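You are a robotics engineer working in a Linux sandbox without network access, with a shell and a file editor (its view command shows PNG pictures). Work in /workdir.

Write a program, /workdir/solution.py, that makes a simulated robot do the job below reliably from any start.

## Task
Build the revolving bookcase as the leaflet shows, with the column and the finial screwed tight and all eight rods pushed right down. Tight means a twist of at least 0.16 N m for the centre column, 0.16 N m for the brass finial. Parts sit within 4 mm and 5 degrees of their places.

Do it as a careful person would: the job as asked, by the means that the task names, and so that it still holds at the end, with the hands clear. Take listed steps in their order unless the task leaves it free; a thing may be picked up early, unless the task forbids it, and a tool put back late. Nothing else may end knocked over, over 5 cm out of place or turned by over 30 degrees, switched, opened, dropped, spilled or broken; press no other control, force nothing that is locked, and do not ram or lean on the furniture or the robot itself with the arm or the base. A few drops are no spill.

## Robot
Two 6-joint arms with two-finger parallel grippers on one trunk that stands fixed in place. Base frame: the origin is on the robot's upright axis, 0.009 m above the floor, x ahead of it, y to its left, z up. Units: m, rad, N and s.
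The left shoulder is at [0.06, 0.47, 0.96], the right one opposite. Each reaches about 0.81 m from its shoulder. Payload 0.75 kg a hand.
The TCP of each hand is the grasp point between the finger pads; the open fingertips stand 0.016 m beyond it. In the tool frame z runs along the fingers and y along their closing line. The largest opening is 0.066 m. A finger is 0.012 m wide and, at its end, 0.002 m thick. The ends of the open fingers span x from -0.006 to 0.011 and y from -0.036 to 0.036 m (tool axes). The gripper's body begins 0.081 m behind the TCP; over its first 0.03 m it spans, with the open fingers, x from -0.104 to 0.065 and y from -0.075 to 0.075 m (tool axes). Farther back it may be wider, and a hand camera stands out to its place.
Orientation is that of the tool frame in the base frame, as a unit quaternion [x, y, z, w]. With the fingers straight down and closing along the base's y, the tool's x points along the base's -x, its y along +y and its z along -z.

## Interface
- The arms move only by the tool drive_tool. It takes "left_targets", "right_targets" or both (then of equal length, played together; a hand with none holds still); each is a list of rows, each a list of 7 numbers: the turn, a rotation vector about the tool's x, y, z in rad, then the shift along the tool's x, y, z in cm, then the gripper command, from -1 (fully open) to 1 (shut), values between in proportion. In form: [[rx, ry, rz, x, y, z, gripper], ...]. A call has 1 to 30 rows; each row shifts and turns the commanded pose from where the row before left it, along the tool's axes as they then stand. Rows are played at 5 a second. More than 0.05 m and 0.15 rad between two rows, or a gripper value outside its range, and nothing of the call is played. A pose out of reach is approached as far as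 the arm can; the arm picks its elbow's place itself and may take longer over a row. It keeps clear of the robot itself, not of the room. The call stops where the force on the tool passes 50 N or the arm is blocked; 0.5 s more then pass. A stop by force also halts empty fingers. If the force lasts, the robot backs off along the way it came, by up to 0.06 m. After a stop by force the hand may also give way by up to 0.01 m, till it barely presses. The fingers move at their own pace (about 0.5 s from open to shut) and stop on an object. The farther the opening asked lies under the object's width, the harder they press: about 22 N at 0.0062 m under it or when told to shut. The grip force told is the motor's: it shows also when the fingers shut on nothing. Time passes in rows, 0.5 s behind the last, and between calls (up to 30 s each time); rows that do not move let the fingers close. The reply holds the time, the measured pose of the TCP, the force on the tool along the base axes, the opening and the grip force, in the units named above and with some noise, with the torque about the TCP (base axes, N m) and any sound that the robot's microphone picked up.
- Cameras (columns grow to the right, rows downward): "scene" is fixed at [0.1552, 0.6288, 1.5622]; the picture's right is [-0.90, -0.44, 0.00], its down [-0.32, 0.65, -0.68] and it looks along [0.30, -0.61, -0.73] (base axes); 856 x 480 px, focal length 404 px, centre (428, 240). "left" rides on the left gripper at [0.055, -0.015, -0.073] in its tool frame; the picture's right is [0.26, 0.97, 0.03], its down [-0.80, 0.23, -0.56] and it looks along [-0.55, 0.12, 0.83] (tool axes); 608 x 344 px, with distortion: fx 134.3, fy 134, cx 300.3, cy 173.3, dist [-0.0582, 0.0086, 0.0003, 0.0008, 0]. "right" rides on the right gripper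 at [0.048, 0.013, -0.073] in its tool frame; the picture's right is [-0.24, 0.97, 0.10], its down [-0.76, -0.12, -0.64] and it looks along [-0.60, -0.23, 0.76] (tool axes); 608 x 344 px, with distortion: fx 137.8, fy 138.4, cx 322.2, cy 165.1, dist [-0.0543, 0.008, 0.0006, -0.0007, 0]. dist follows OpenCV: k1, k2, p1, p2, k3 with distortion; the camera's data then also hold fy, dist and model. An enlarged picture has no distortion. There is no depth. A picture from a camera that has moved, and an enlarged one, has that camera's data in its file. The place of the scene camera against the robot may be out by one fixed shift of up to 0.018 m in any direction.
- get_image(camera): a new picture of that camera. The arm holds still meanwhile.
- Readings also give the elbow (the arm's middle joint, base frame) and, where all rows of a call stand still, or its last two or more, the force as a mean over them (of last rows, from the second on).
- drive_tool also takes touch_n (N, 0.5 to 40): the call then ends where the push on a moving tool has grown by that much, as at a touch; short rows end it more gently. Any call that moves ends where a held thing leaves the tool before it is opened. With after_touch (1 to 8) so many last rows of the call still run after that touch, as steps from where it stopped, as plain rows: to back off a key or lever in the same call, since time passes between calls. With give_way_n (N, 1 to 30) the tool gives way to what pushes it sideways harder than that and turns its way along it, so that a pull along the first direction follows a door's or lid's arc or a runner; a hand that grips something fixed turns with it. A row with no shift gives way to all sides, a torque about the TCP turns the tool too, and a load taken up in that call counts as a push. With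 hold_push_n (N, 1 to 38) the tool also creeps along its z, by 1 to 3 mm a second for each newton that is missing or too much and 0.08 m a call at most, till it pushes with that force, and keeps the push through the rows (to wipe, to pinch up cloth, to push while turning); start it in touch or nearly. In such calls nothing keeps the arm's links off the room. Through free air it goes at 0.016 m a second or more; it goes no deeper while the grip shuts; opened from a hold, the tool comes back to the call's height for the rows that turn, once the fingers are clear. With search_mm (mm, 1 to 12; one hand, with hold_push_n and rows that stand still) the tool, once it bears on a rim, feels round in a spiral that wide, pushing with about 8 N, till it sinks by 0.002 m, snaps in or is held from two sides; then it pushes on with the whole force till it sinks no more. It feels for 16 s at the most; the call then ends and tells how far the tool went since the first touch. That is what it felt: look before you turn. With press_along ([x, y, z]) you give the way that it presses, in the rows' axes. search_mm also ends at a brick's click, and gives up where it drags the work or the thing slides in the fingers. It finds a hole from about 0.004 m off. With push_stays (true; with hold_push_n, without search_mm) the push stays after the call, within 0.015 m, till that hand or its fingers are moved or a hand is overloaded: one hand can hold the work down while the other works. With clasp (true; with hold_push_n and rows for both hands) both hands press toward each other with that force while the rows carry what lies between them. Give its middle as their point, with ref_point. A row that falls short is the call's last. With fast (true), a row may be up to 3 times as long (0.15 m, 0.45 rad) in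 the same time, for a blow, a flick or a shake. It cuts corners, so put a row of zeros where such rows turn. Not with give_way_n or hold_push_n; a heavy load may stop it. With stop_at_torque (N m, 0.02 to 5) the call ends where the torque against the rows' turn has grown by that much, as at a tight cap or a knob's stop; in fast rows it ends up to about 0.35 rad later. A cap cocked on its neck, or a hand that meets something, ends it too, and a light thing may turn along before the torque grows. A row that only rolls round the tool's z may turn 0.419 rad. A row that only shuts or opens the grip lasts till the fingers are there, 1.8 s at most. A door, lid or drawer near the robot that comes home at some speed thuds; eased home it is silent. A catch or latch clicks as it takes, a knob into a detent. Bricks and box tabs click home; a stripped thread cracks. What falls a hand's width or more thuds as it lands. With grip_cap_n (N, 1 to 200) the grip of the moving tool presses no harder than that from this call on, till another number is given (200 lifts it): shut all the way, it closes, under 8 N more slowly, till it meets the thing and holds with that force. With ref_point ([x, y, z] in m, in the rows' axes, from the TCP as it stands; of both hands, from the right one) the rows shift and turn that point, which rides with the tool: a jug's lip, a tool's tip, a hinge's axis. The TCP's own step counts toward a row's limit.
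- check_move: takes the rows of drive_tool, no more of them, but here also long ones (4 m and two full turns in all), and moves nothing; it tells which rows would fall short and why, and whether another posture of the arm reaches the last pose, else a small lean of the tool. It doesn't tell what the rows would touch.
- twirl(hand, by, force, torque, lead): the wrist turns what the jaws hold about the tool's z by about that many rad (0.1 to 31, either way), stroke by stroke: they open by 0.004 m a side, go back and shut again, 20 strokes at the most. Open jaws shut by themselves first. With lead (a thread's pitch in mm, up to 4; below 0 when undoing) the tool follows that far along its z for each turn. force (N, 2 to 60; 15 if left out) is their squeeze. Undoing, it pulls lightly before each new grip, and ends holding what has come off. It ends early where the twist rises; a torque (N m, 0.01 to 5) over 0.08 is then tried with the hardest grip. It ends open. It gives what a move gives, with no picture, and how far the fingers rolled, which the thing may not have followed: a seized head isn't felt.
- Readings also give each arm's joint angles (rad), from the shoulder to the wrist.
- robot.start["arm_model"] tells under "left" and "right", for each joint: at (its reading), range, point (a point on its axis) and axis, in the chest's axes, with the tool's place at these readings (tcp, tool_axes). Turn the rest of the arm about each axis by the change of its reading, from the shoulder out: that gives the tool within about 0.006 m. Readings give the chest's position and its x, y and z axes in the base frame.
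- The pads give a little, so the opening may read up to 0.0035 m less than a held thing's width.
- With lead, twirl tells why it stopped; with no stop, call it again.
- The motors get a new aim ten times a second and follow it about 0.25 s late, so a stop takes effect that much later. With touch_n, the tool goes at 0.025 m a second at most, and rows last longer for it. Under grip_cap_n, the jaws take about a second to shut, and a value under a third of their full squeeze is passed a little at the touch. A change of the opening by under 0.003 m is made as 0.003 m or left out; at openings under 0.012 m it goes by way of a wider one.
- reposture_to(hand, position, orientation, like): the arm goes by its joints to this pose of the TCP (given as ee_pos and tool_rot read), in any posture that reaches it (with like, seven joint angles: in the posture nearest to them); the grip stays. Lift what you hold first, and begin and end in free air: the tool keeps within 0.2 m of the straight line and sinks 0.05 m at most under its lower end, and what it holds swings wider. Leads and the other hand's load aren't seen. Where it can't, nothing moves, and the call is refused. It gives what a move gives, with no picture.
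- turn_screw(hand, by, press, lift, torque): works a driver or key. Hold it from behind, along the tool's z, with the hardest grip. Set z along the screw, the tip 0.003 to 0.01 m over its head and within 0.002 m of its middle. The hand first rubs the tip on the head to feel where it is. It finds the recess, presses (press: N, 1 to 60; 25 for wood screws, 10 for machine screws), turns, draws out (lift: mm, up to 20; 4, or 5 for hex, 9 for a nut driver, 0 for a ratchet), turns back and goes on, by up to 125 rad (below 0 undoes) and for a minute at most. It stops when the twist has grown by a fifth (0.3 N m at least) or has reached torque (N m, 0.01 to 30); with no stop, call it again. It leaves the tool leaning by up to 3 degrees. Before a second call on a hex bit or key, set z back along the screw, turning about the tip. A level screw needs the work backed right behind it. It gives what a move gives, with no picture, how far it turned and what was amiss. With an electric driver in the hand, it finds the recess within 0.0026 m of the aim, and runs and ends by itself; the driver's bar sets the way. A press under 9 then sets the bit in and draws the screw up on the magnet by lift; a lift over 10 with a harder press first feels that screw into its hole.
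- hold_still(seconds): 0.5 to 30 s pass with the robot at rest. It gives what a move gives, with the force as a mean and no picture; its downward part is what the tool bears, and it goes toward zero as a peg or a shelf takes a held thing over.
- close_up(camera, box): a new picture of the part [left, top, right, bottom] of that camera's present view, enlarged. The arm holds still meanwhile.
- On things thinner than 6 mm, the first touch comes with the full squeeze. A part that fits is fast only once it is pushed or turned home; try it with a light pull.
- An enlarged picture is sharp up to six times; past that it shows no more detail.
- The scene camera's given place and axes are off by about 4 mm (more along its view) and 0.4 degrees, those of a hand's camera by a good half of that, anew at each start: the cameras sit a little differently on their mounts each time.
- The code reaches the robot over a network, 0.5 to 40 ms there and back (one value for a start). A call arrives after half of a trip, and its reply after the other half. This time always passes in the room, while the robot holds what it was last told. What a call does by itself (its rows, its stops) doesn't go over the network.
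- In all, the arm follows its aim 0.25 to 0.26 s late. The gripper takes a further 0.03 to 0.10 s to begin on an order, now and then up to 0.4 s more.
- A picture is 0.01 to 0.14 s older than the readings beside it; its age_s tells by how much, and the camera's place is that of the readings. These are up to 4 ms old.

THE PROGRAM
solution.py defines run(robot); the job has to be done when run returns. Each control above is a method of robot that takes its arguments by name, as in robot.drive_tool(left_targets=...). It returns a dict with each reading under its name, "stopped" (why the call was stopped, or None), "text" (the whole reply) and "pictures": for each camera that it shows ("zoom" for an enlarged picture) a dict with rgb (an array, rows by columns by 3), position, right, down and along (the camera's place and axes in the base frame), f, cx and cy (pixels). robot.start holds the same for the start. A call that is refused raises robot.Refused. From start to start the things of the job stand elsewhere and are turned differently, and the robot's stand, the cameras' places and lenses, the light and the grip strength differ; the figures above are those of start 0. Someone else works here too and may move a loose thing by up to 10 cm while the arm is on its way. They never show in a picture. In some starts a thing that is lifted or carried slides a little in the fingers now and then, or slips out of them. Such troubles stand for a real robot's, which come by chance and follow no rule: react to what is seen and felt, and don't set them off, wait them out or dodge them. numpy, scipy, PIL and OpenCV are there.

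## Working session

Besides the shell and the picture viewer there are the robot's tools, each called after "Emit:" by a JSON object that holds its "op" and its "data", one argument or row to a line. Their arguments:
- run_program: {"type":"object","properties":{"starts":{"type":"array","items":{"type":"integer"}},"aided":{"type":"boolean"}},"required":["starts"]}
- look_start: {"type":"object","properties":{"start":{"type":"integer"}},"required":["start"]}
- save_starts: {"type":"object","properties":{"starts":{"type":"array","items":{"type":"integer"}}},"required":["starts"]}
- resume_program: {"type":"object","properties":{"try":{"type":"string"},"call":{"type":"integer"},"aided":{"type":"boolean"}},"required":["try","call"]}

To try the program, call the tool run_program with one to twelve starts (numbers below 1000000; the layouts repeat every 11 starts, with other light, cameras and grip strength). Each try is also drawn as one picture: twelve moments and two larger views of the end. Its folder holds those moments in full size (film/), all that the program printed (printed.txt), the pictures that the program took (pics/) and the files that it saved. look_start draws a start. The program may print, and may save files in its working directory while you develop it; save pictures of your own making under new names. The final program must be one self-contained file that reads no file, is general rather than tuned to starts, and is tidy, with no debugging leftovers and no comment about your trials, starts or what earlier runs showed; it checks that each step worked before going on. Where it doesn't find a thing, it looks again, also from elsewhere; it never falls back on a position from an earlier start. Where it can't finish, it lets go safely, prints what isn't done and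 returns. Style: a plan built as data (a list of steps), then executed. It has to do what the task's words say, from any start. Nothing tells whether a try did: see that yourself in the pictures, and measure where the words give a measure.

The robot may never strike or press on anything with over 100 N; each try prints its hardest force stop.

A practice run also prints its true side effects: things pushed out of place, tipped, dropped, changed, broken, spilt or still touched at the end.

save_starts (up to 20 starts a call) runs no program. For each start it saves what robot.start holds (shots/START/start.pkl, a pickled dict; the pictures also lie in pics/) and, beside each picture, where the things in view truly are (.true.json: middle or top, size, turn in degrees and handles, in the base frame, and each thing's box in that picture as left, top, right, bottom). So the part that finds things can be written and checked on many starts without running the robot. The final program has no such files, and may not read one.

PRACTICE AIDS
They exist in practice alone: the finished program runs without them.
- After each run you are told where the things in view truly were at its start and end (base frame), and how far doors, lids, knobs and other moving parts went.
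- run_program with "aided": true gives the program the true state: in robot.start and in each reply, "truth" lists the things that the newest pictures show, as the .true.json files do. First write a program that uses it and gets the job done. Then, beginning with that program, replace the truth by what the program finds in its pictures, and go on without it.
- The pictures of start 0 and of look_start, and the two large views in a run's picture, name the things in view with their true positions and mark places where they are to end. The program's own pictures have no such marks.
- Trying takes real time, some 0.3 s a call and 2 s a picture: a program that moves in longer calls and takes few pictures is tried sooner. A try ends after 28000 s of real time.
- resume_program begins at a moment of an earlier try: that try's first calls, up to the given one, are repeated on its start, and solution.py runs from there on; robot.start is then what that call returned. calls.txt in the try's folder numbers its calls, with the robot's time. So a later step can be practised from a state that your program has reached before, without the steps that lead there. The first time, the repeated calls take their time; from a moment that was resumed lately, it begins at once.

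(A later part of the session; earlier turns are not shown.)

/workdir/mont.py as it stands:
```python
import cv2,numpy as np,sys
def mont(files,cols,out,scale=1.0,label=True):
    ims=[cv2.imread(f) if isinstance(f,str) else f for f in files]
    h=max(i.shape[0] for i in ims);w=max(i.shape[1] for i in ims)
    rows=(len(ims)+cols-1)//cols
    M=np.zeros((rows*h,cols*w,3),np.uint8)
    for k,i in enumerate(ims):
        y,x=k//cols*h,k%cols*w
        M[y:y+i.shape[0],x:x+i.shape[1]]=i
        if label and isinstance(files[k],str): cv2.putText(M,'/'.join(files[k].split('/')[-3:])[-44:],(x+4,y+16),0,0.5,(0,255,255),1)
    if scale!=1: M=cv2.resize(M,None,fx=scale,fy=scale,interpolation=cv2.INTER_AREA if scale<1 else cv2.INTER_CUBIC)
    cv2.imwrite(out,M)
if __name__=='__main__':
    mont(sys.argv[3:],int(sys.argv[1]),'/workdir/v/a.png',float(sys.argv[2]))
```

View /workdir/v/a.png

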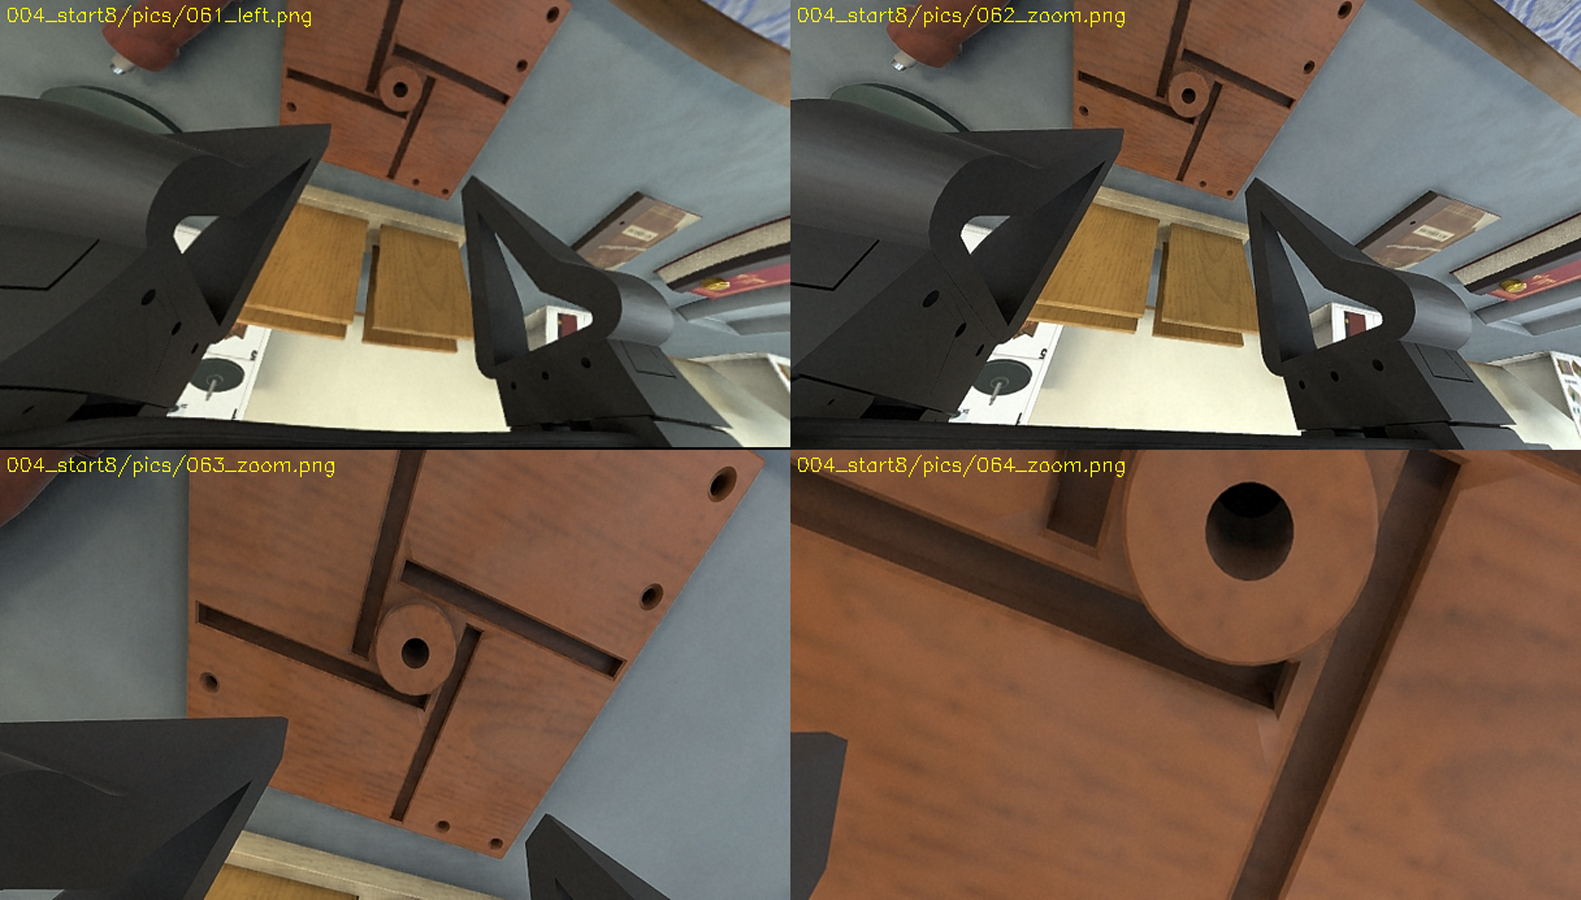

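```bash
cd /workdir; cat > tools.py <<'E'
import numpy as np, cv2, json, glob, pickle
def load(f):
    d=json.load(open(f[:-4]+'.json'))
    for k in ('position','right','down','along','dist'):
        if k in d: d[k]=np.array(d[k],float)
    d['rgb']=cv2.imread(f)[:,:,::-1].copy()
    return d
def proj(p,X):
    X=np.asarray(X)-p['position'];z=X@p['along']
    return np.stack([p['f']*(X@p['right'])/z+p['cx'],p.get('fy',p['f'])*(X@p['down'])/z+p['cy']],-1)
def ray(p,uv):
    uv=np.asarray(uv,float)
    return (uv[...,:1]-p['cx'])/p['f']*p['right']+(uv[...,1:]-p['cy'])/p['f']*p['down']+p['along']
def onz(p,uv,z):
    d=ray(p,uv);return p['position']+d*((z-p['position'][2])/d[...,2:])
def rect(p,o,ex,ey,nx,ny,res):
    a,b=np.meshgrid((np.arange(nx)-nx/2)*res,-(np.arange(ny)-ny/2)*res)
    uv=proj(p,np.array(o)+a[...,None]*np.array(ex)+b[...,None]*np.array(ey)).astype(np.float32)
    return cv2.remap(p['rgb'],uv[...,0],uv[...,1],cv2.INTER_CUBIC)[:,:,::-1].copy()
def grid(im,step):
    h,w=im.shape[:2]
    for x in np.arange(w/2%step,w,step):
        for y in np.arange(h/2%step,h,step): cv2.circle(im,(int(x),int(y)),1,(255,255,0),-1)
    return im
E
python3 -c "
from tools import *
p=load('runs/003_start8/pics/006_zoom.png')
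a=rect(p,[0.346,0.267,0.74+0.02],[1,0,0],[0,1,0],1000,1000,0.00027)
p=load('runs/003_start8/pics/010_zoom.png')
c,s=np.cos(np.radians(4)),np.sin(np.radians(4))
b=rect(p,[0.328,-0.32,0.74+0.01],[c,s,0],[-s,c,0],1000,1000,0.00027)
cv2.imwrite('v/a.png',np.hstack([a,b]))
"
```

```text
(no output)
```

View /workdir/v/a.png

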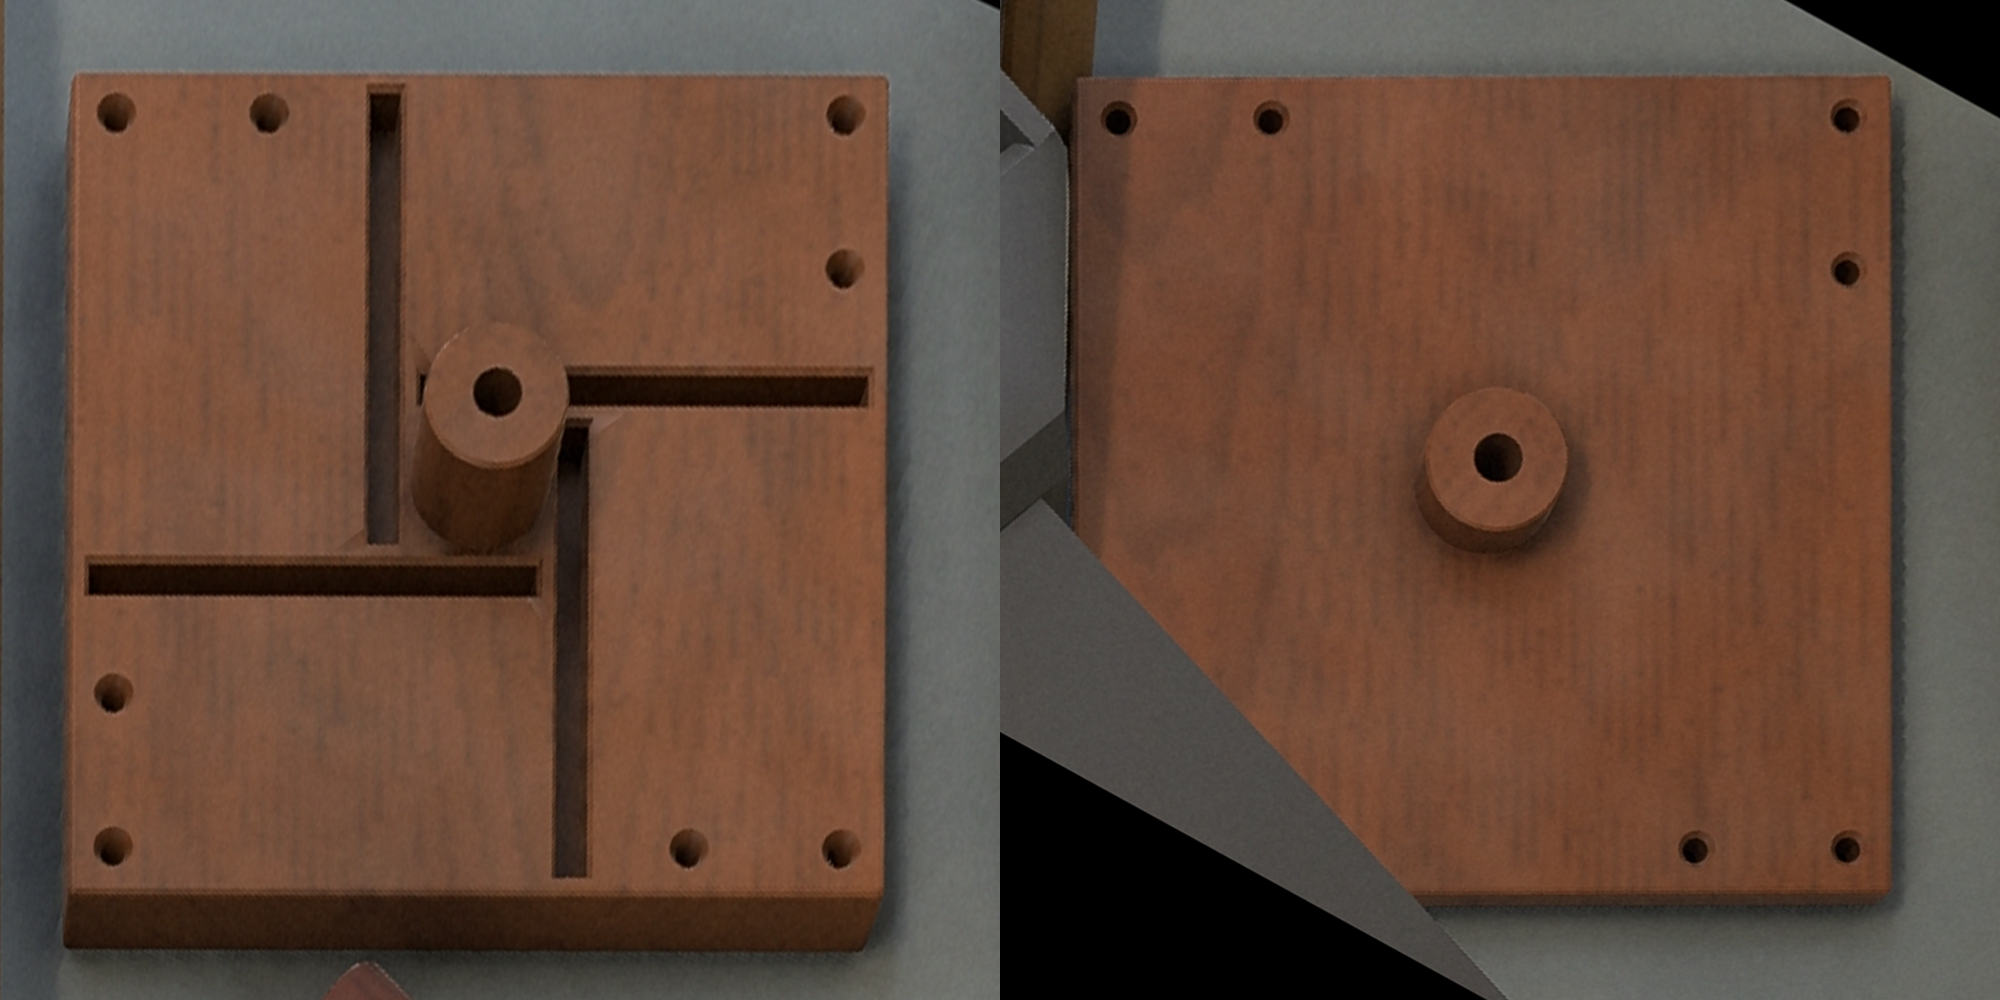

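```bash
cd /workdir; cat > t1.py <<'E'
from tools import *
from scipy.spatial.transform import Rotation as Rot
np.set_printoptions(precision=3,suppress=True,linewidth=200)
for s in range(20):
    d=pickle.load(open(f'shots/{s}/start.pkl','rb'))
    o=[]
    for h in ('left','right'):
        p=d['pictures'][h];R=Rot.from_quat(d[h+'_tool_rot']).as_matrix()
        a=R.T@p['along'];r=R.T@p['right']
        o+=[np.round(1000*R.T@(p['position']-d[h+'_ee_pos'])).astype(int),np.round(np.degrees([np.arctan2(-a[0],a[2]),np.arcsin(a[1]),np.arctan2(r[0],r[1])])).astype(int),round(p['f']),round(p['cy'])]
    p=d['pictures']['scene']
    print(s,*o,p['position'],p['f'])
for s in range(20):
    p=load(f'shots/{s}/pics/000_scene.png');T={t['name']:t for t in json.load(open(f'shots/{s}/pics/000_scene.true.json'))['things']}
    def col(X):
        u,v=proj(p,X).astype(int);return np.median(p['rgb'][v-1:v+2,u-1:u+2].reshape(-1,3),0).astype(int)
    g=lambda n,o: col(np.array(T[n]['centre'])+o) if n in T else None
    print(s,'shelf',g('grooved shelf',[0.06,0.07,0]),'part',g('partition',[0,0,0.03]),'foot',g('bookcase foot',[0.05,0.0,-0.03]),'table',g('grooved shelf',[0.0,0.2,-0.02]))
E
python3 t1.py
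```

```text
0 [ 55 -14 -74] [34  7 15] 134 173 [ 49  13 -73] [ 38 -13 -14] 138 165 [0.155 0.629 1.562] 404.0
1 [ 54 -10 -76] [33 11 17] 152 175 [ 58  11 -75] [ 37 -12 -21] 176 174 [ 0.01  -1.21   1.687] 659.4
2 [ 51 -11 -71] [34  5 13] 156 169 [ 49  12 -71] [ 39 -12 -20] 137 162 [ 0.036 -0.696  1.744] 411.8
3 [ 46 -14 -74] [36 11 15] 235 173 [ 52   9 -69] [ 38 -13 -20] 175 182 [ 0.223 -0.953  1.603] 586.8
4 [ 55  -9 -71] [38  5 13] 183 169 [ 47  10 -72] [ 38 -10 -13] 251 173 [ 0.007 -0.675  1.711] 447.3
5 [ 47 -10 -70] [32  7 15] 146 181 [ 53  10 -72] [ 37 -11 -11] 270 176 [0.175 0.548 1.558] 412.5
6 [ 55 -14 -76] [33  6 17] 183 166 [ 58  10 -74] [ 36  -9 -18] 144 167 [-0.198 -1.043  1.778] 659.4
7 [ 47  -8 -74] [32  7 16] 171 174 [ 52  11 -72] [ 35  -7 -11] 141 167 [0.044 0.709 1.979] 575.6
8 [ 48 -18 -75] [40 13 21] 174 163 [ 49  13 -70] [ 36  -7 -12] 167 174 [ 0.13  -0.759  1.727] 552.2
9 [ 54 -10 -72] [36 10 14] 179 167 [ 55  17 -74] [ 32  -8 -13] 165 168 [-0.063 -0.889  2.002] 602.8
10 [ 47 -16 -73] [36 11 15] 196 182 [ 50  16 -75] [ 39  -6 -14] 300 174 [ 0.142 -0.933  1.573] 451.9
11 [ 48 -18 -70] [41  6 11] 192 163 [ 49  13 -75] [ 32 -12 -18] 146 168 [0.208 0.6   1.617] 390.9
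12 [ 50 -17 -70] [38  7 11] 150 167 [ 49  17 -69] [ 36  -6 -12] 150 169 [ 0.086 -0.691  1.738] 414.2
13 [ 46 -15 -70] [40  9 12] 200 174 [ 51  10 -73] [ 37  -9 -19] 193 168 [0.214 0.562 1.534] 419.3
14 [ 45 -17 -71] [33  6 15] 176 171 [ 51   9 -71] [ 39 -10 -16] 194 170 [ 0.118 -0.865  1.637] 418.9
15 [ 48 -18 -71] [33 10 15] 187 171 [ 57  17 -75] [ 30 -10 -20] 224 166 [ 0.103 -0.61   1.802] 540.3
16 [ 47 -14 -74] [38  8 14] 138 180 [ 53  11 -71] [ 32  -8 -14] 190 174 [ 0.253 -1.022  1.571] 618.3
17 [ 54 -18 -75] [39 10 19] 144 170 [ 55  12 -72] [ 40 -11 -16] 184 168 [-0.27  -1.335  2.061] 659.4
18 [ 45 -15 -70] [37  8 15] 234 178 [ 55   9 -72] [ 34  -6 -10] 179 180 [ 0.035 -0.669  1.758] 572.3
19 [ 50 -17 -76] [41  7 14] 200 169 [ 50  16 -72] [ 37  -9 -18] 131 171 [ 0.03  -0.768  1.67 ] 449.3
0 shelf [100  58  37] part [92 65 41] foot [50 53 44] table [103 104 102]
1 shelf [120  66  59] part [121  78  53] foot [62 52 51] table [130 122 123]
2 shelf [106  72  71] part [105  69  39] foot [50 51 48] table [24 23 26]
3 shelf [94 58 41] part [67 42 21] foot [45 47 41] table [91 92 92]
4 shelf [111  72  56] part [103  72  42] foot [55 57 47] table [80 77 71]
5 shelf [108  59  42] part [96 63 33] foot [49 50 39] table [107 105 103]
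6 shelf [123  75  64] part [87 57 29] foot [53 55 48] table [107 107 112]
7 shelf [108  65  47] part [99 72 45] foot [55 61 46] table [ 96 103  89]
8 shelf [111  75  56] part [90 68 40] foot [53 57 49] table [28 27 25]
9 shelf [104  62  53] part [99 65 34] foot [50 54 49] table [59 58 60]
10 shelf [99 64 43] part [84 59 37] foot [50 53 44] table [96 97 94]
11 shelf [90 47 30] part [68 41 24] foot [42 42 33] table [109 103  95]
12 shelf [138  75  46] part [97 62 30] foot [66 64 53] table [126 123 117]
13 shelf [104  58  41] part [86 56 33] foot [48 52 48] table [125 128 139]
14 shelf [110  66  45] part [86 56 23] foot [51 55 46] table [122 128 120]
15 shelf [41 37 35] part [81 58 34] foot [57 60 53] table [66 65 63]
16 shelf [122  67  38] part [122  87  54] foot [64 62 47] table [168 166 153]
17 shelf [115  70  54] part [99 67 37] foot [56 59 47] table [105 109 101]
18 shelf [121  66  50] part [112  69  42] foot [59 56 48] table [113 104 103]
19 shelf [110  65  60] part [95 63 45] foot [59 59 55] table [114 112 121]
```

```bash
cd /workdir; cat > exp/base1.py <<'E'
import numpy as np, cv2, time, pickle
from scipy.spatial.transform import Rotation as Rot
np.set_printoptions(precision=4,suppress=True,linewidth=200)
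def rv(v): return cv2.Rodrigues(np.asarray(v,float))[0]
def lg(R): return Rot.from_matrix(R).as_rotvec()
def Rx(a): return rv([a,0,0])
def Ry(a): return rv([0,a,0])
def Rz(a): return rv([0,0,a])
DOWN=np.diag([-1.,1,-1]); R0=Ry(-np.pi/2)@DOWN
UP,FORE,HAND,BEND=0.30585,0.3,0.1998,0.196
def att(heading,lean=0,roll=0): return Rz(heading)@Ry(-lean)@DOWN@Rz(roll)
class Arm:
    def __init__(s,robot,h):
        s.r=robot;s.h=h;s.sg=-1 if h=='left' else 1;s.S=np.array([0.06,-0.47*s.sg,0.96]);s.take(robot.start);s.cp=s.p.copy();s.cR=s.R.copy();s.g=-1
        p=robot.start['pictures'][h];s.cam=p;s.camp=s.R.T@(p['position']-s.p);s.camR=s.R.T@np.array([p['right'],p['down'],p['along']]).T
    def take(s,r):
        s.last=r;h=s.h
        s.p=np.array(r[h+'_ee_pos']);s.R=Rot.from_quat(r[h+'_tool_rot']).as_matrix();s.q=np.array(r[h+'_joint angles'])[[0,1,3,4,5,6]]*[s.sg,1,1,s.sg,1,s.sg];s.f=np.array(r[h+'_ft_force']);s.w=r[h+'_gripper_width'];s.tq=np.array(r[h+'_wrist_torque'])
    def fk(s,q):
        A=Rz(q[0]);F=A@Ry(q[1]+q[2]-np.pi/2);R=F@Rx(q[3])@Ry(q[4])@Rx(q[5])@R0
        return s.S+A@Ry(q[1]+BEND)@[0,0,UP]+F[:,0]*FORE+R[:,2]*HAND,R
    def ik(s,p,R):
        w=p-R[:,2]*HAND-s.S;a=np.arctan2(w[1],w[0]);d=np.linalg.norm(w)
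        if d>UP+FORE-0.004: return None
        q2=np.arctan2(np.hypot(w[0],w[1]),w[2])-np.arccos((UP**2+d*d-FORE**2)/(2*UP*d))-BEND
        q4=np.pi-np.arccos((UP**2+FORE**2-d*d)/(2*UP*FORE))+BEND
        M=(Rz(a)@Ry(q2+q4-np.pi/2)).T@R@R0.T
        return np.array([a,q2,q4,np.arctan2(M[1,0],-M[2,0]),np.arccos(np.clip(M[0,0],-1,1)),np.arctan2(M[0,1],M[0,2])])
    def play(s,poses,quiet=False,**k):
        rows=[]
        for p,R in poses:
            rows.append([float(x) for x in (*lg(s.cR.T@R),*(100*s.cR.T@(p-s.cp)),s.g)]);s.cp=np.array(p,float);s.cR=R
        for i in range(0,len(rows),30):
            r=s.r.drive_tool(**{s.h+'_targets':rows[i:i+30]},**k);s.take(r)
            if r['stopped']: break
        if not quiet or r['stopped']: print(s.h,'t',r['time'],'p',s.p,'err',np.round(1000*(s.p-s.cp),1),np.round(np.degrees(lg(s.R@s.cR.T)),1),'f',s.f,'tq',s.tq,'w',s.w,r[s.h+'_grasp_force'],r['stopped'] or '',extra(r))
        return r
    def go(s,p,R=None,step=0.04,n=1,**k):
        R=s.cR if R is None else R;p=np.array(p,float)
        w=lg(s.cR.T@R);d=p-s.cp
        n=max(n,int(np.ceil(max(np.linalg.norm(d)/step,np.linalg.norm(w)/0.14))))
        return s.play([(s.cp+d*i/n,s.cR@rv(w*i/n)) for i in range(1,n+1)],**k)
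    def rel(s,d,**k): return s.go(s.cp+d,**k)
    def grip(s,g,n=2,**k): s.g=g;return s.go(s.cp,n=n,**k)
    def goj(s,p,R,**k):
        a=s.ik(s.cp,s.cR);b=s.ik(np.array(p,float),R)
        for n in range(1,200):
            P=[s.fk(a+(b-a)*i/n) for i in range(n+1)]
            if all(np.linalg.norm(u[0]-v[0])<0.045 and np.linalg.norm(lg(u[1].T@v[1]))<0.145 for u,v in zip(P,P[1:])): break
        return s.play(P[1:],**k)
    def zoom(s,X,rad):
        c=s.camR.T@(s.R.T@(np.array(X)-s.p)-s.camp);p=s.cam
        x=c[:2]/c[2];r2=x@x;x=x*(1+p['dist'][0]*r2+p['dist'][1]*r2*r2)
        u,v=x*p['f']+[p['cx'],p['cy']];h=max(28,p['f']*rad/c[2])
        b=[max(0,u-h),max(0,v-h),min(608,u+h),min(344,v+h)]
        if b[2]-b[0]<10 or b[3]-b[1]<10: b=[0,0,608,344]
        return s.r.close_up(camera=s.h,box=[int(x) for x in b])['pictures']['zoom']
    def img(s): return s.r.get_image(camera=s.h)
def extra(r):
    std=('ee_pos','tool_rot','ft_force','mean force','wrist_torque','gripper_width','grasp_force','joint angles','_elbow','chest','joints allow','time:')
    return [l for l in r['text'].split('\n') if not any(k in l for k in std)] or ''
def szoom(robot,X,rad):
    p=robot.start['pictures']['scene'];c=np.array([p['right'],p['down'],p['along']])@(np.array(X)-p['position'])
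    u,v=c[:2]/c[2]*p['f']+[p['cx'],p['cy']];h=p['f']*rad/c[2]
    return robot.close_up(camera='scene',box=[int(x) for x in (max(0,u-h),max(0,v-h),min(856,u+h),min(480,v+h))])['pictures']['zoom']
E
cat exp/base1.py > solution.py; cat >> solution.py <<'E'
def run(robot):
    A={h:Arm(robot,h) for h in ('left','right')}
    T={t['name']:t for t in robot.start['truth']}
    rng=np.random.default_rng(0);out=[]
    park=lambda a:a.goj(a.S+[0.22,-0.2*a.sg,0.15],att(-0.7*a.sg),quiet=True)
    for a in A.values():
        print(a.fk(a.q)[0]-a.p,a.ik(a.p,a.R)-a.q);park(a)
    sc={n:szoom(robot,T[n]['centre'],0.16) for n in ('grooved shelf','top board')}
    for h,a in A.items():
        for i in range(70):
            name=('grooved shelf','top board')[(h=='right')^(i%5==4)]
            X=np.array(T[name]['centre'])
            while True:
                p=np.array([rng.uniform(0.25,0.56),-a.sg*rng.uniform(-0.1,0.55),rng.uniform(0.86,1.17)])
                if p[2]<1.0 and p[0]>0.38: continue
                hd=np.arctan2(*(p-a.S)[1::-1])
                R=att(hd+rng.uniform(-1.5,1.5),rng.choice([0,1])*rng.uniform(0,0.8),rng.uniform(-1.5,1.5))
                q=a.ik(p,R)
                if q is None or abs(q[5])>2.8 or not 0.5<q[4]<2.1 or abs(q[3])>1.2 or q[2]<0.55: continue
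                c=a.camR.T@(R.T@(X-p)-a.camp)
                if c[2]>0 and abs(c[0]/c[2])<0.6 and -0.6<c[1]/c[2]<-0.3: break
            if min(p[2],a.cp[2])<1.0:
                if a.cp[2]<1.0: a.go([*a.cp[:2],1.0],quiet=True)
                if p[2]<1.0 and a.ik(np.array([*p[:2],1.0]),R) is not None: a.goj([*p[:2],1.0],R,quiet=True)
            a.goj(p,R,quiet=True);a.go(a.cp,quiet=True)
            z=a.zoom(X,0.2)
            out.append(dict(h=h,name=name,pic=z,p=a.p,R=a.R,q=a.q,cp=a.cp,cR=a.cR,f=a.f))
        a.go([*a.cp[:2],max(1.0,a.cp[2])]);park(a)
    pickle.dump(dict(T=T,sc=sc,out=out),open('sweep.pkl','wb'))
E
cp solution.py exp/sweep.py
```

```text
(no output)
```

Emit:
{"op": "run_program", "data": {
  "starts": [8,0,9],
  "aided": true
}}

```text
start 8: the program ran to its end; ended at 553 s after 508 calls; force stops 0; side effects: none; picture: runs/005_start8/film.png
truly, at the start (base frame, m): bookcase foot middle [0.536, -0.03, 0.784], turned -30.0 degrees; bearing ring middle [0.336, -0.144, 0.745], turned -148.0 degrees; grooved shelf middle [0.346, 0.267, 0.76], turned -90.0 degrees; partition middle [0.523, 0.365, 0.826], turned -88.0 degrees; partition middle [0.571, 0.366, 0.826], turned -88.0 degrees; partition middle [0.527, 0.225, 0.826], turned -88.0 degrees; partition middle [0.575, 0.226, 0.826], turned -88.0 degrees; top board middle [0.328, -0.32, 0.754], turned -86.0 degrees; gallery rod middle [0.498, -0.233, 0.84], turned -77.0 degrees; gallery rod middle [0.543, -0.223, 0.84], turned -77.0 degrees; gallery rod middle [0.509, -0.282, 0.84], turned -77.0 degrees; gallery rod middle [0.554, -0.272, 0.84], turned -77.0 degrees; gallery rod middle [0.52, -0.331, 0.84], turned -77.0 degrees; gallery rod middle [0.565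, -0.321, 0.84], turned -77.0 degrees; gallery rod middle [0.531, -0.379, 0.84], turned -77.0 degrees; gallery rod middle [0.576, -0.369, 0.84], turned -77.0 degrees
truly, at the end (base frame, m): bookcase foot middle [0.536, -0.03, 0.784], turned -30.0 degrees; bearing ring middle [0.336, -0.144, 0.745], turned -148.0 degrees; grooved shelf middle [0.346, 0.267, 0.76], turned -90.0 degrees; partition middle [0.523, 0.365, 0.826], turned -88.0 degrees; partition middle [0.571, 0.366, 0.826], turned -88.0 degrees; partition middle [0.527, 0.225, 0.826], turned -88.0 degrees; partition middle [0.575, 0.226, 0.826], turned -88.0 degrees; top board middle [0.328, -0.32, 0.754], turned -86.0 degrees; gallery rod middle [0.498, -0.233, 0.84], turned -77.0 degrees; gallery rod middle [0.543, -0.223, 0.84], turned -77.0 degrees; gallery rod middle [0.509, -0.282, 0.84], turned -77.0 degrees; gallery rod middle [0.554, -0.272, 0.84], turned -77.0 degrees; gallery rod middle [0.52, -0.331, 0.84], turned -77.0 degrees; gallery rod middle [0.565, -0.321, 0.84], turned -77.0 degrees; gallery rod middle [0.531, -0.379, 0.84], turned -77.0 degrees; gallery rod middle [0.576, -0.369, 0.84], turned -77.0 degrees
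[-0.0004 -0.0001  0.0001] [ 0.001   0.0006 -0.0005 -0.0002  0.0001  0.    ]
[ 0.0004  0.     -0.0007] [-0.0006 -0.0013 -0.0006 -0.0005  0.0012  0.0013]
left t 267.2 p [0.2648 0.3975 1.129 ] err [ 1.5  6.2 -0.7] [-0.5  0.1  0.1] f [2.5 0.8 1.1] tq [ 0.05 -0.04  0.06] w 0.0661 0.1  
right t 547.8 p [0.3099 0.0359 1.0746] err [  0.9  -1.2 -13.7] [-1.7 -0.5 -0.5] f [-3.  -5.8 -2.5] tq [ 0.04 -0.03 -0.03] w 0.0661 0.1

start 0: the program ran to its end; ended at 617 s after 503 calls; force stops 0; side effects: none; picture: runs/005_start0/film.png
truly, at the start (base frame, m): bookcase foot middle [0.53, -0.109, 0.774], turned 161.0 degrees; bearing ring middle [0.274, -0.015, 0.735], turned -139.0 degrees; grooved shelf middle [0.351, 0.274, 0.75], turned -85.0 degrees; partition middle [0.539, 0.309, 0.815], turned -80.0 degrees; partition middle [0.585, 0.318, 0.815], turned -80.0 degrees; partition middle [0.563, 0.175, 0.815], turned -80.0 degrees; partition middle [0.609, 0.183, 0.815], turned -80.0 degrees; top board middle [0.333, -0.352, 0.744], turned -92.0 degrees; gallery rod middle [0.514, -0.269, 0.828], turned -77.0 degrees; gallery rod middle [0.558, -0.259, 0.828], turned -77.0 degrees; gallery rod middle [0.525, -0.316, 0.828], turned -77.0 degrees; gallery rod middle [0.569, -0.306, 0.828], turned -77.0 degrees; gallery rod middle [0.537, -0.364, 0.828], turned -77.0 degrees; gallery rod middle [0.58, -0.354, 0.828], turned -77.0 degrees; gallery rod middle [0.548, -0.412, 0.828], turned -77.0 degrees; gallery rod middle [0.591, -0.401, 0.828], turned -77.0 degrees
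truly, at the end (base frame, m): bookcase foot middle [0.53, -0.109, 0.774], turned 161.0 degrees; bearing ring middle [0.274, -0.015, 0.735], turned -139.0 degrees; grooved shelf middle [0.351, 0.274, 0.75], turned -85.0 degrees; partition middle [0.539, 0.309, 0.815], turned -80.0 degrees; partition middle [0.585, 0.318, 0.815], turned -80.0 degrees; partition middle [0.563, 0.175, 0.815], turned -80.0 degrees; partition middle [0.609, 0.183, 0.815], turned -80.0 degrees; top board middle [0.333, -0.352, 0.744], turned -92.0 degrees; gallery rod middle [0.514, -0.269, 0.828], turned -77.0 degrees; gallery rod middle [0.558, -0.259, 0.828], turned -77.0 degrees; gallery rod middle [0.525, -0.316, 0.828], turned -77.0 degrees; gallery rod middle [0.569, -0.306, 0.828], turned -77.0 degrees; gallery rod middle [0.537, -0.364, 0.828], turned -77.0 degrees; gallery rod middle [0.58, -0.354, 0.828], turned -77.0 degrees; gallery rod middle [0.548, -0.412, 0.828], turned -77.0 degrees; gallery rod middle [0.591, -0.401, 0.828], turned -77.0 degrees
[-0.0002  0.0001 -0.0006] [ 0.     -0.0006 -0.0013  0.0008 -0.0001 -0.0002]
[-0.0003  0.0001 -0.0006] [ 0.0001 -0.001  -0.0009  0.0007 -0.0007  0.0001]
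left t 278.6 p [ 0.3471 -0.0802  1.0686] err [-0.4 -0.8  6. ] [ 0.  -0.3  0. ] f [-0.9  2.2  1. ] tq [ 0.05  0.05 -0.06] w 0.066 0.1  
right t 613.0 p [ 0.291  -0.1944  1.0796] err [-1.7 -3.7 -6.7] [-1.7  0.1 -0.4] f [-2.3 -2.6 -0.8] tq [-0.09  0.07  0.05] w 0.066 0.1

start 9: the program ran to its end; ended at 541 s after 460 calls; force stops 0; side effects: none; picture: runs/005_start9/film.png
truly, at the start (base frame, m): bookcase foot middle [0.522, -0.014, 0.775], turned 5.0 degrees; bearing ring middle [0.36, 0.01, 0.736], turned 110.0 degrees; grooved shelf middle [0.405, 0.334, 0.751], turned -94.0 degrees; partition middle [0.566, 0.34, 0.817], turned -85.0 degrees; partition middle [0.613, 0.344, 0.817], turned -85.0 degrees; partition middle [0.577, 0.203, 0.817], turned -85.0 degrees; partition middle [0.624, 0.207, 0.817], turned -85.0 degrees; top board middle [0.383, -0.316, 0.745], turned 88.0 degrees; gallery rod middle [0.546, -0.178, 0.83], turned -91.0 degrees; gallery rod middle [0.591, -0.182, 0.83], turned -91.0 degrees; gallery rod middle [0.545, -0.227, 0.83], turned -91.0 degrees; gallery rod middle [0.59, -0.228, 0.83], turned -91.0 degrees; gallery rod middle [0.544, -0.276, 0.83], turned -91.0 degrees; gallery rod middle [0.589, -0.277, 0.83], turned -91.0 degrees; gallery rod middle [0.543, -0.325, 0.83], turned -91.0 degrees; gallery rod middle [0.588, -0.326, 0.83], turned -91.0 degrees
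truly, at the end (base frame, m): bookcase foot middle [0.522, -0.014, 0.775], turned 5.0 degrees; bearing ring middle [0.36, 0.01, 0.736], turned 110.0 degrees; grooved shelf middle [0.405, 0.334, 0.751], turned -94.0 degrees; partition middle [0.566, 0.34, 0.817], turned -85.0 degrees; partition middle [0.613, 0.344, 0.817], turned -85.0 degrees; partition middle [0.577, 0.203, 0.817], turned -85.0 degrees; partition middle [0.624, 0.207, 0.817], turned -85.0 degrees; top board middle [0.383, -0.316, 0.745], turned 88.0 degrees; gallery rod middle [0.546, -0.178, 0.83], turned -91.0 degrees; gallery rod middle [0.591, -0.182, 0.83], turned -91.0 degrees; gallery rod middle [0.545, -0.227, 0.83], turned -91.0 degrees; gallery rod middle [0.59, -0.228, 0.83], turned -91.0 degrees; gallery rod middle [0.544, -0.276, 0.83], turned -91.0 degrees; gallery rod middle [0.589, -0.277, 0.83], turned -91.0 degrees; gallery rod middle [0.543, -0.325, 0.83], turned -91.0 degrees; gallery rod middle [0.588, -0.326, 0.83], turned -91.0 degrees
[-0.0005  0.0001 -0.0001] [ 0.001   0.0008 -0.0015 -0.0002 -0.0001 -0.0001]
[0.0001 0.0002 0.0001] [ 0.0001  0.0004  0.     -0.001   0.0001  0.    ]
left t 271.6 p [0.4541 0.1126 1.0288] err [-2.1  3.3  4.1] [-0.2  0.2  0. ] f [-4.6  2.8  0.2] tq [ 0.09  0.04 -0.05] w 0.0661 0.1  
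right t 535.6 p [ 0.2904 -0.0477  1.0443] err [-1.2 -3.3 -7.1] [-1.8 -0.4 -0.5] f [-0.7 -2.7 -0.8] tq [-0.13  0.03  0.03] w 0.0661 0.0
```

```bash
cd /workdir; python3 -c "
from tools import *
from mont import mont
ims=[]
for s in (8,0,9):
    D=pickle.load(open(f'runs/005_start{s}/sweep.pkl','rb'))
    ims+=[D['out'][i]['pic']['rgb'][:,:,::-1] for i in (1,4,12,30,71,74,80,101)]
mont(ims,4,'v/a.png',0.7)
"
```

```text
(no output)
```

View /workdir/v/a.png

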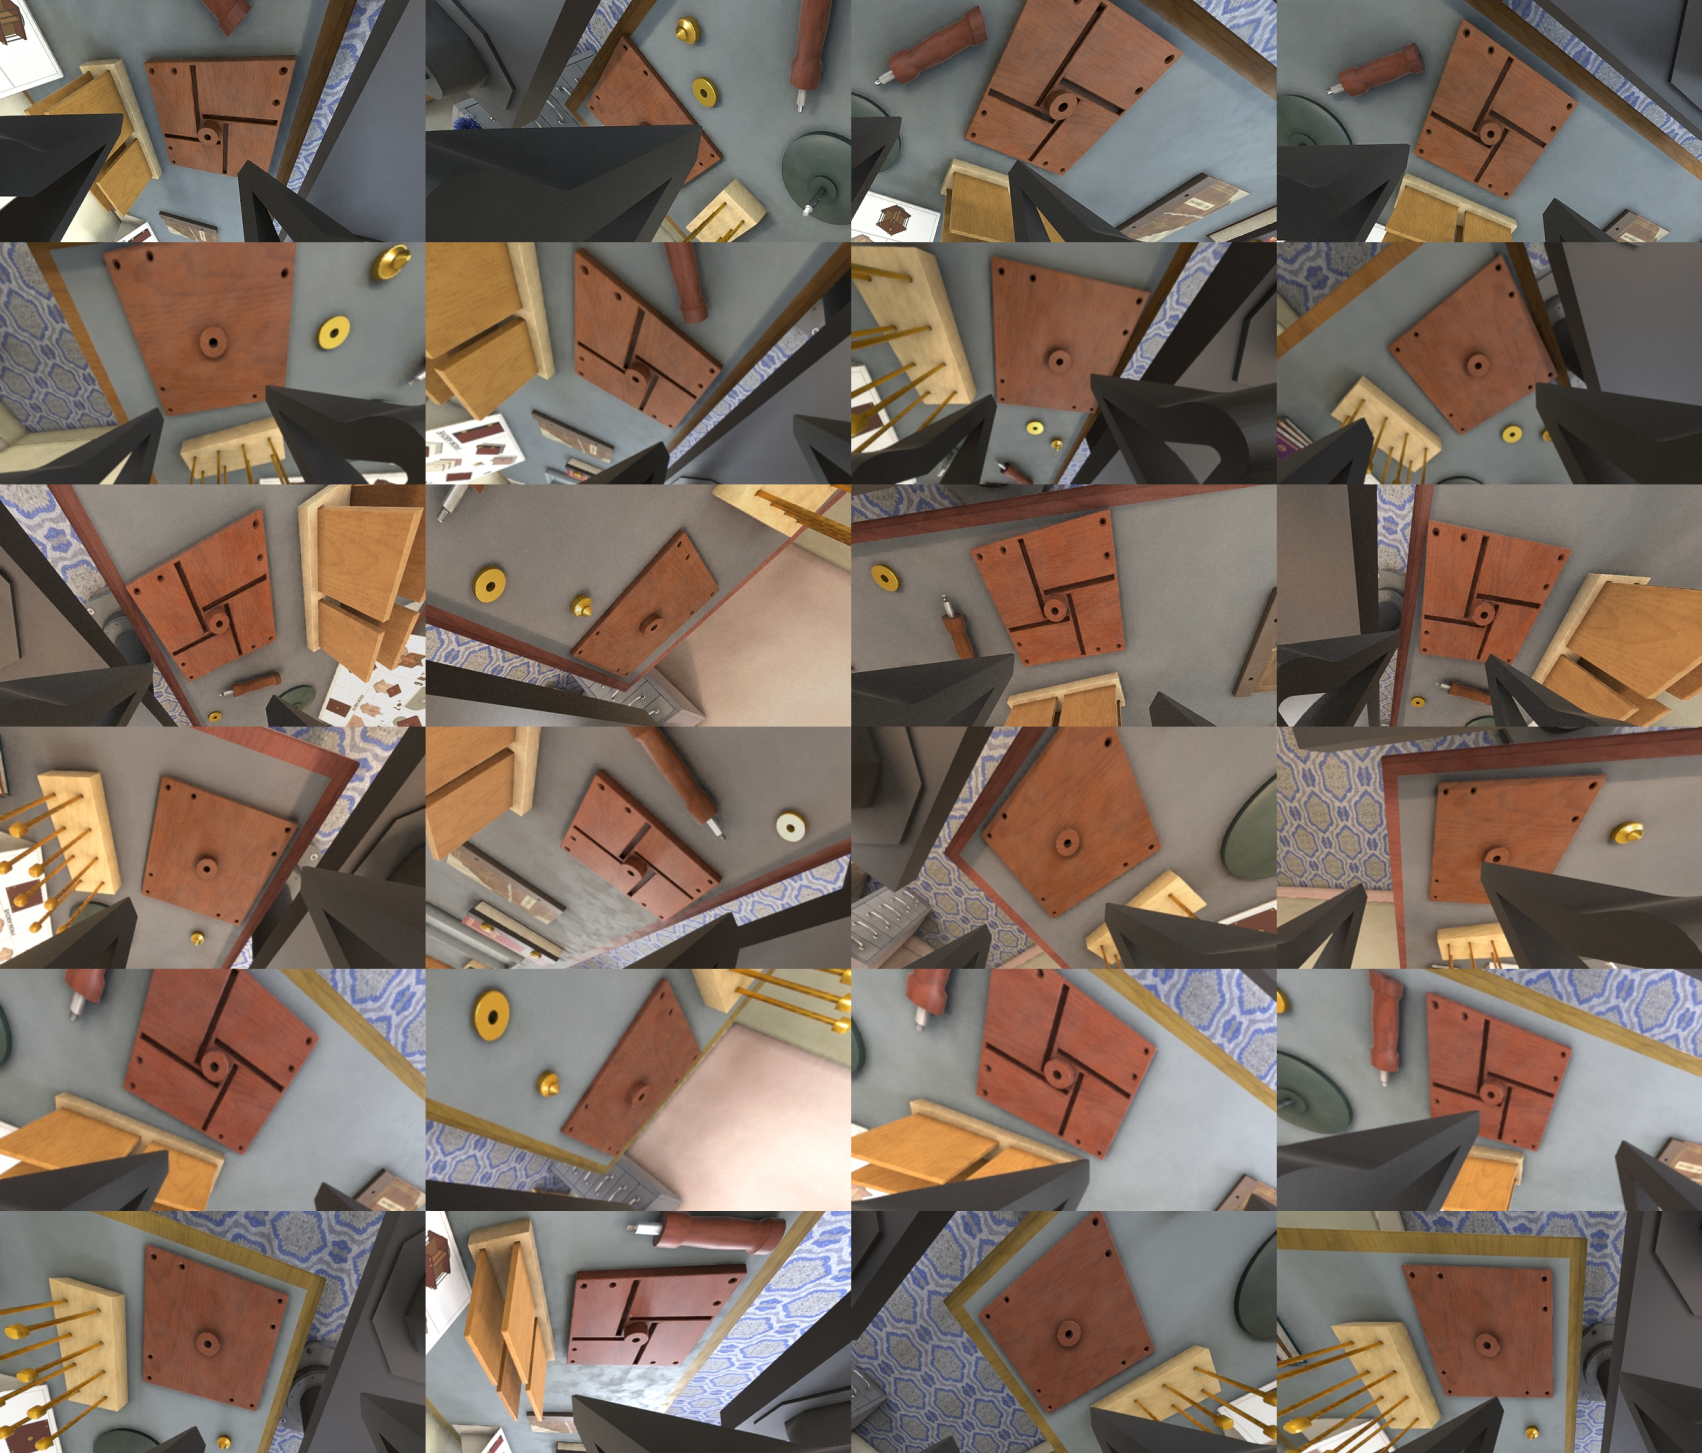

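```bash
cd /workdir; cat exp/base1.py > solution.py; cat >> solution.py <<'E'
def run(robot):
    A={h:Arm(robot,h) for h in ('left','right')};L=A['left'];R=A['right']
    T={t['name']:t for t in robot.start['truth']}
    out=[]
    def shot(a,name,X,rad):
        z=a.zoom(X,rad);out.append(dict(h=a.h,name=name,pic=z,p=a.p,R=a.R,q=a.q));cv2.imwrite(f'z{len(out):02d}_{name}.png',z['rgb'][:,:,::-1])
    def sshot(name,X,rad):
        z=szoom(robot,X,rad);out.append(dict(h='scene',name=name,pic=z));cv2.imwrite(f's{len(out):02d}_{name}.png',z['rgb'][:,:,::-1])
    F=np.array([0.536,-0.03,0.74])
    hd=np.arctan2(*(F-R.S)[1::-1])
    R.goj([0.40,-0.15,1.0],att(hd,0.5))
    R.go([0.45,-0.11,0.86],att(hd,0.6));R.go(R.cp)
    shot(R,'foot',F+[0,0,0.04],0.1)
    sshot('hand',R.p,0.15)
    R.go([0.536,-0.03,0.87]);R.go(R.cp)
    shot(R,'foot',F+[0,0,0.04],0.1)
    sshot('hand',R.p,0.12)
    R.go([0.536,-0.03,0.80]);R.go(R.cp)
    shot(R,'foot',F+[0,0,0.04],0.1)
    sshot('hand',R.p,0.12)
    R.grip(1,5)
    shot(R,'foot',F+[0,0,0.04],0.1)
    for i in range(8):
        R.rel([-0.006,0,0.002]);print([t for t in R.img()['truth'] if 'foot' in t['name']])
    sshot('hand',R.p,0.12)
    for i in range(8):
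        R.rel([0,0,0.008]);print([t for t in R.img()['truth'] if 'foot' in t['name']])
    sshot('hand',R.p,0.12)
    R.rel([0,0,-0.08],step=0.01)
    R.grip(-1,4)
    R.rel([0,0,0.1])
    pickle.dump(out,open('out.pkl','wb'))
E
```

```text
(no output)
```

Emit:
{"op": "run_program", "data": {
  "starts": [8],
  "aided": true
}}

```text
start 8: the program ran to its end; ended at 28 s after 52 calls; force stops 0; side effects: none; picture: runs/006_start8/film.png
truly, at the start (base frame, m): bookcase foot middle [0.536, -0.03, 0.784], turned -30.0 degrees; bearing ring middle [0.336, -0.144, 0.745], turned -148.0 degrees; grooved shelf middle [0.346, 0.267, 0.76], turned -90.0 degrees; partition middle [0.523, 0.365, 0.826], turned -88.0 degrees; partition middle [0.571, 0.366, 0.826], turned -88.0 degrees; partition middle [0.527, 0.225, 0.826], turned -88.0 degrees; partition middle [0.575, 0.226, 0.826], turned -88.0 degrees; top board middle [0.328, -0.32, 0.754], turned -86.0 degrees; gallery rod middle [0.498, -0.233, 0.84], turned -77.0 degrees; gallery rod middle [0.543, -0.223, 0.84], turned -77.0 degrees; gallery rod middle [0.509, -0.282, 0.84], turned -77.0 degrees; gallery rod middle [0.554, -0.272, 0.84], turned -77.0 degrees; gallery rod middle [0.52, -0.331, 0.84], turned -77.0 degrees; gallery rod middle [0.565, -0.321, 0.84], turned -77.0 degrees; gallery rod middle [0.531, -0.379, 0.84], turned -77.0 degrees; gallery rod middle [0.576, -0.369, 0.84], turned -77.0 degrees
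truly, at the end (base frame, m): bookcase foot middle [0.496, -0.047, 0.784], turned -25.0 degrees; bearing ring middle [0.336, -0.144, 0.745], turned -148.0 degrees; grooved shelf middle [0.346, 0.267, 0.76], turned -90.0 degrees; partition middle [0.523, 0.365, 0.826], turned -88.0 degrees; partition middle [0.571, 0.366, 0.826], turned -88.0 degrees; partition middle [0.527, 0.225, 0.826], turned -88.0 degrees; partition middle [0.575, 0.226, 0.826], turned -88.0 degrees; top board middle [0.328, -0.32, 0.754], turned -86.0 degrees; gallery rod middle [0.498, -0.233, 0.84], turned -77.0 degrees; gallery rod middle [0.543, -0.223, 0.84], turned -77.0 degrees; gallery rod middle [0.509, -0.282, 0.84], turned -77.0 degrees; gallery rod middle [0.554, -0.272, 0.84], turned -77.0 degrees; gallery rod middle [0.52, -0.331, 0.84], turned -77.0 degrees; gallery rod middle [0.565, -0.321, 0.84], turned -77.0 degrees; gallery rod middle [0.531, -0.379, 0.84], turned -77.0 degrees; gallery rod middle [0.576, -0.369, 0.84], turned -77.0 degrees
0.16, 0.16, 0.089], 'yaw': -26.0, 'tilt': 0, 'foot_top_z': [0.74, 0.828]}]
right t 19.1 p [ 0.4929 -0.0446  0.7947] err [  4.9 -14.6 -37.3] [-3.4  0.9 -0.4] f [11.2  6.5 -8.4] tq [-0.02 -0.3   0.01] w 0.0119 26.6  
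[{'name': 'bookcase foot', 'centre': [0.502, -0.052, 0.784], 'size': [0.16, 0.16, 0.089], 'yaw': -26.0, 'tilt': 0, 'foot_top_z': [0.74, 0.828]}]
right t 19.8 p [ 0.49   -0.0458  0.7948] err [  2.  -15.8 -45.2] [-4.   1.6 -0.4] f [10.1  5.4 -9.6] tq [ 0.   -0.26  0.04] w 0.0119 26.0  
[{'name': 'bookcase foot', 'centre': [0.499, -0.053, 0.784], 'size': [0.16, 0.16, 0.089], 'yaw': -25.0, 'tilt': 0, 'foot_top_z': [0.74, 0.828]}]
right t 20.6 p [ 0.4869 -0.0474  0.7954] err [ -1.1 -17.4 -52.6] [-4.9  2.3 -0.3] f [  7.3   3.8 -12. ] tq [-0.06 -0.22  0.02] w 0.0119 25.9  
[{'name': 'bookcase foot', 'centre': [0.496, -0.054, 0.784], 'size': [0.16, 0.16, 0.089], 'yaw': -25.0, 'tilt': 0, 'foot_top_z': [0.74, 0.828]}]
right t 21.3 p [ 0.4856 -0.048   0.7953] err [ -2.4 -18.  -60.7] [-5.3  2.7 -0.4] f [  8.    3.3 -11.1] tq [-0.04 -0.22  0.02] w 0.0119 25.9  
[{'name': 'bookcase foot', 'centre': [0.494, -0.054, 0.784], 'size': [0.16, 0.16, 0.089], 'yaw': -24.0, 'tilt': 0, 'foot_top_z': [0.74, 0.828]}]
right t 22.1 p [ 0.4843 -0.0488  0.7956] err [ -3.7 -18.8 -68.4] [-5.8  3.3 -0.2] f [  7.6   4.2 -13. ] tq [-0.02 -0.22  0.05] w 0.0119 26.6  
[{'name': 'bookcase foot', 'centre': [0.493, -0.055, 0.784], 'size': [0.16, 0.16, 0.089], 'yaw': -24.0, 'tilt': 0, 'foot_top_z': [0.74, 0.828]}]
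right t 22.8 p [ 0.4829 -0.0495  0.7957] err [ -5.1 -19.5 -76.3] [-6.3  3.9 -0.3] f [  9.3   7.3 -12.4] tq [ 0.05 -0.25  0.02] w 0.0119 26.2  
[{'name': 'bookcase foot', 'centre': [0.491, -0.056, 0.784], 'size': [0.16, 0.16, 0.089], 'yaw': -24.0, 'tilt': 0, 'foot_top_z': [0.74, 0.828]}]
right t 23.5 p [ 0.4812 -0.0506  0.7958] err [ -6.8 -20.6 -84.2] [-6.9  4.6 -0.2] f [  8.8   5.7 -16.4] tq [ 0.   -0.2  -0.01] w 0.0119 25.5  
[{'name': 'bookcase foot', 'centre': [0.489, -0.057, 0.784], 'size': [0.16, 0.16, 0.089], 'yaw': -24.0, 'tilt': 0, 'foot_top_z': [0.74, 0.828]}]
right t 25.7 p [ 0.4886 -0.0382  0.7947] err [ 0.6 -8.2 -5.3] [-2.6  0.   0.5] f [ -9.6 -11.    9.5] tq [-0.37  0.03  0.02] w 0.0119 25.9  
right t 27.2 p [ 0.4887 -0.0362  0.7922] err [ 0.7 -6.2 -7.8] [-1.7  0.   0.1] f [-2.1 -1.4  0.9] tq [-0.04 -0.01  0.02] w 0.0661 0.1  
right t 28.3 p [ 0.4842 -0.0352  0.8659] err [ -3.8  -5.2 -34.1] [-3.3  1.6 -0. ] f [-0.8  0.5 -1.8] tq [ 0.04 -0.05  0.01] w 0.0661 0.0
```

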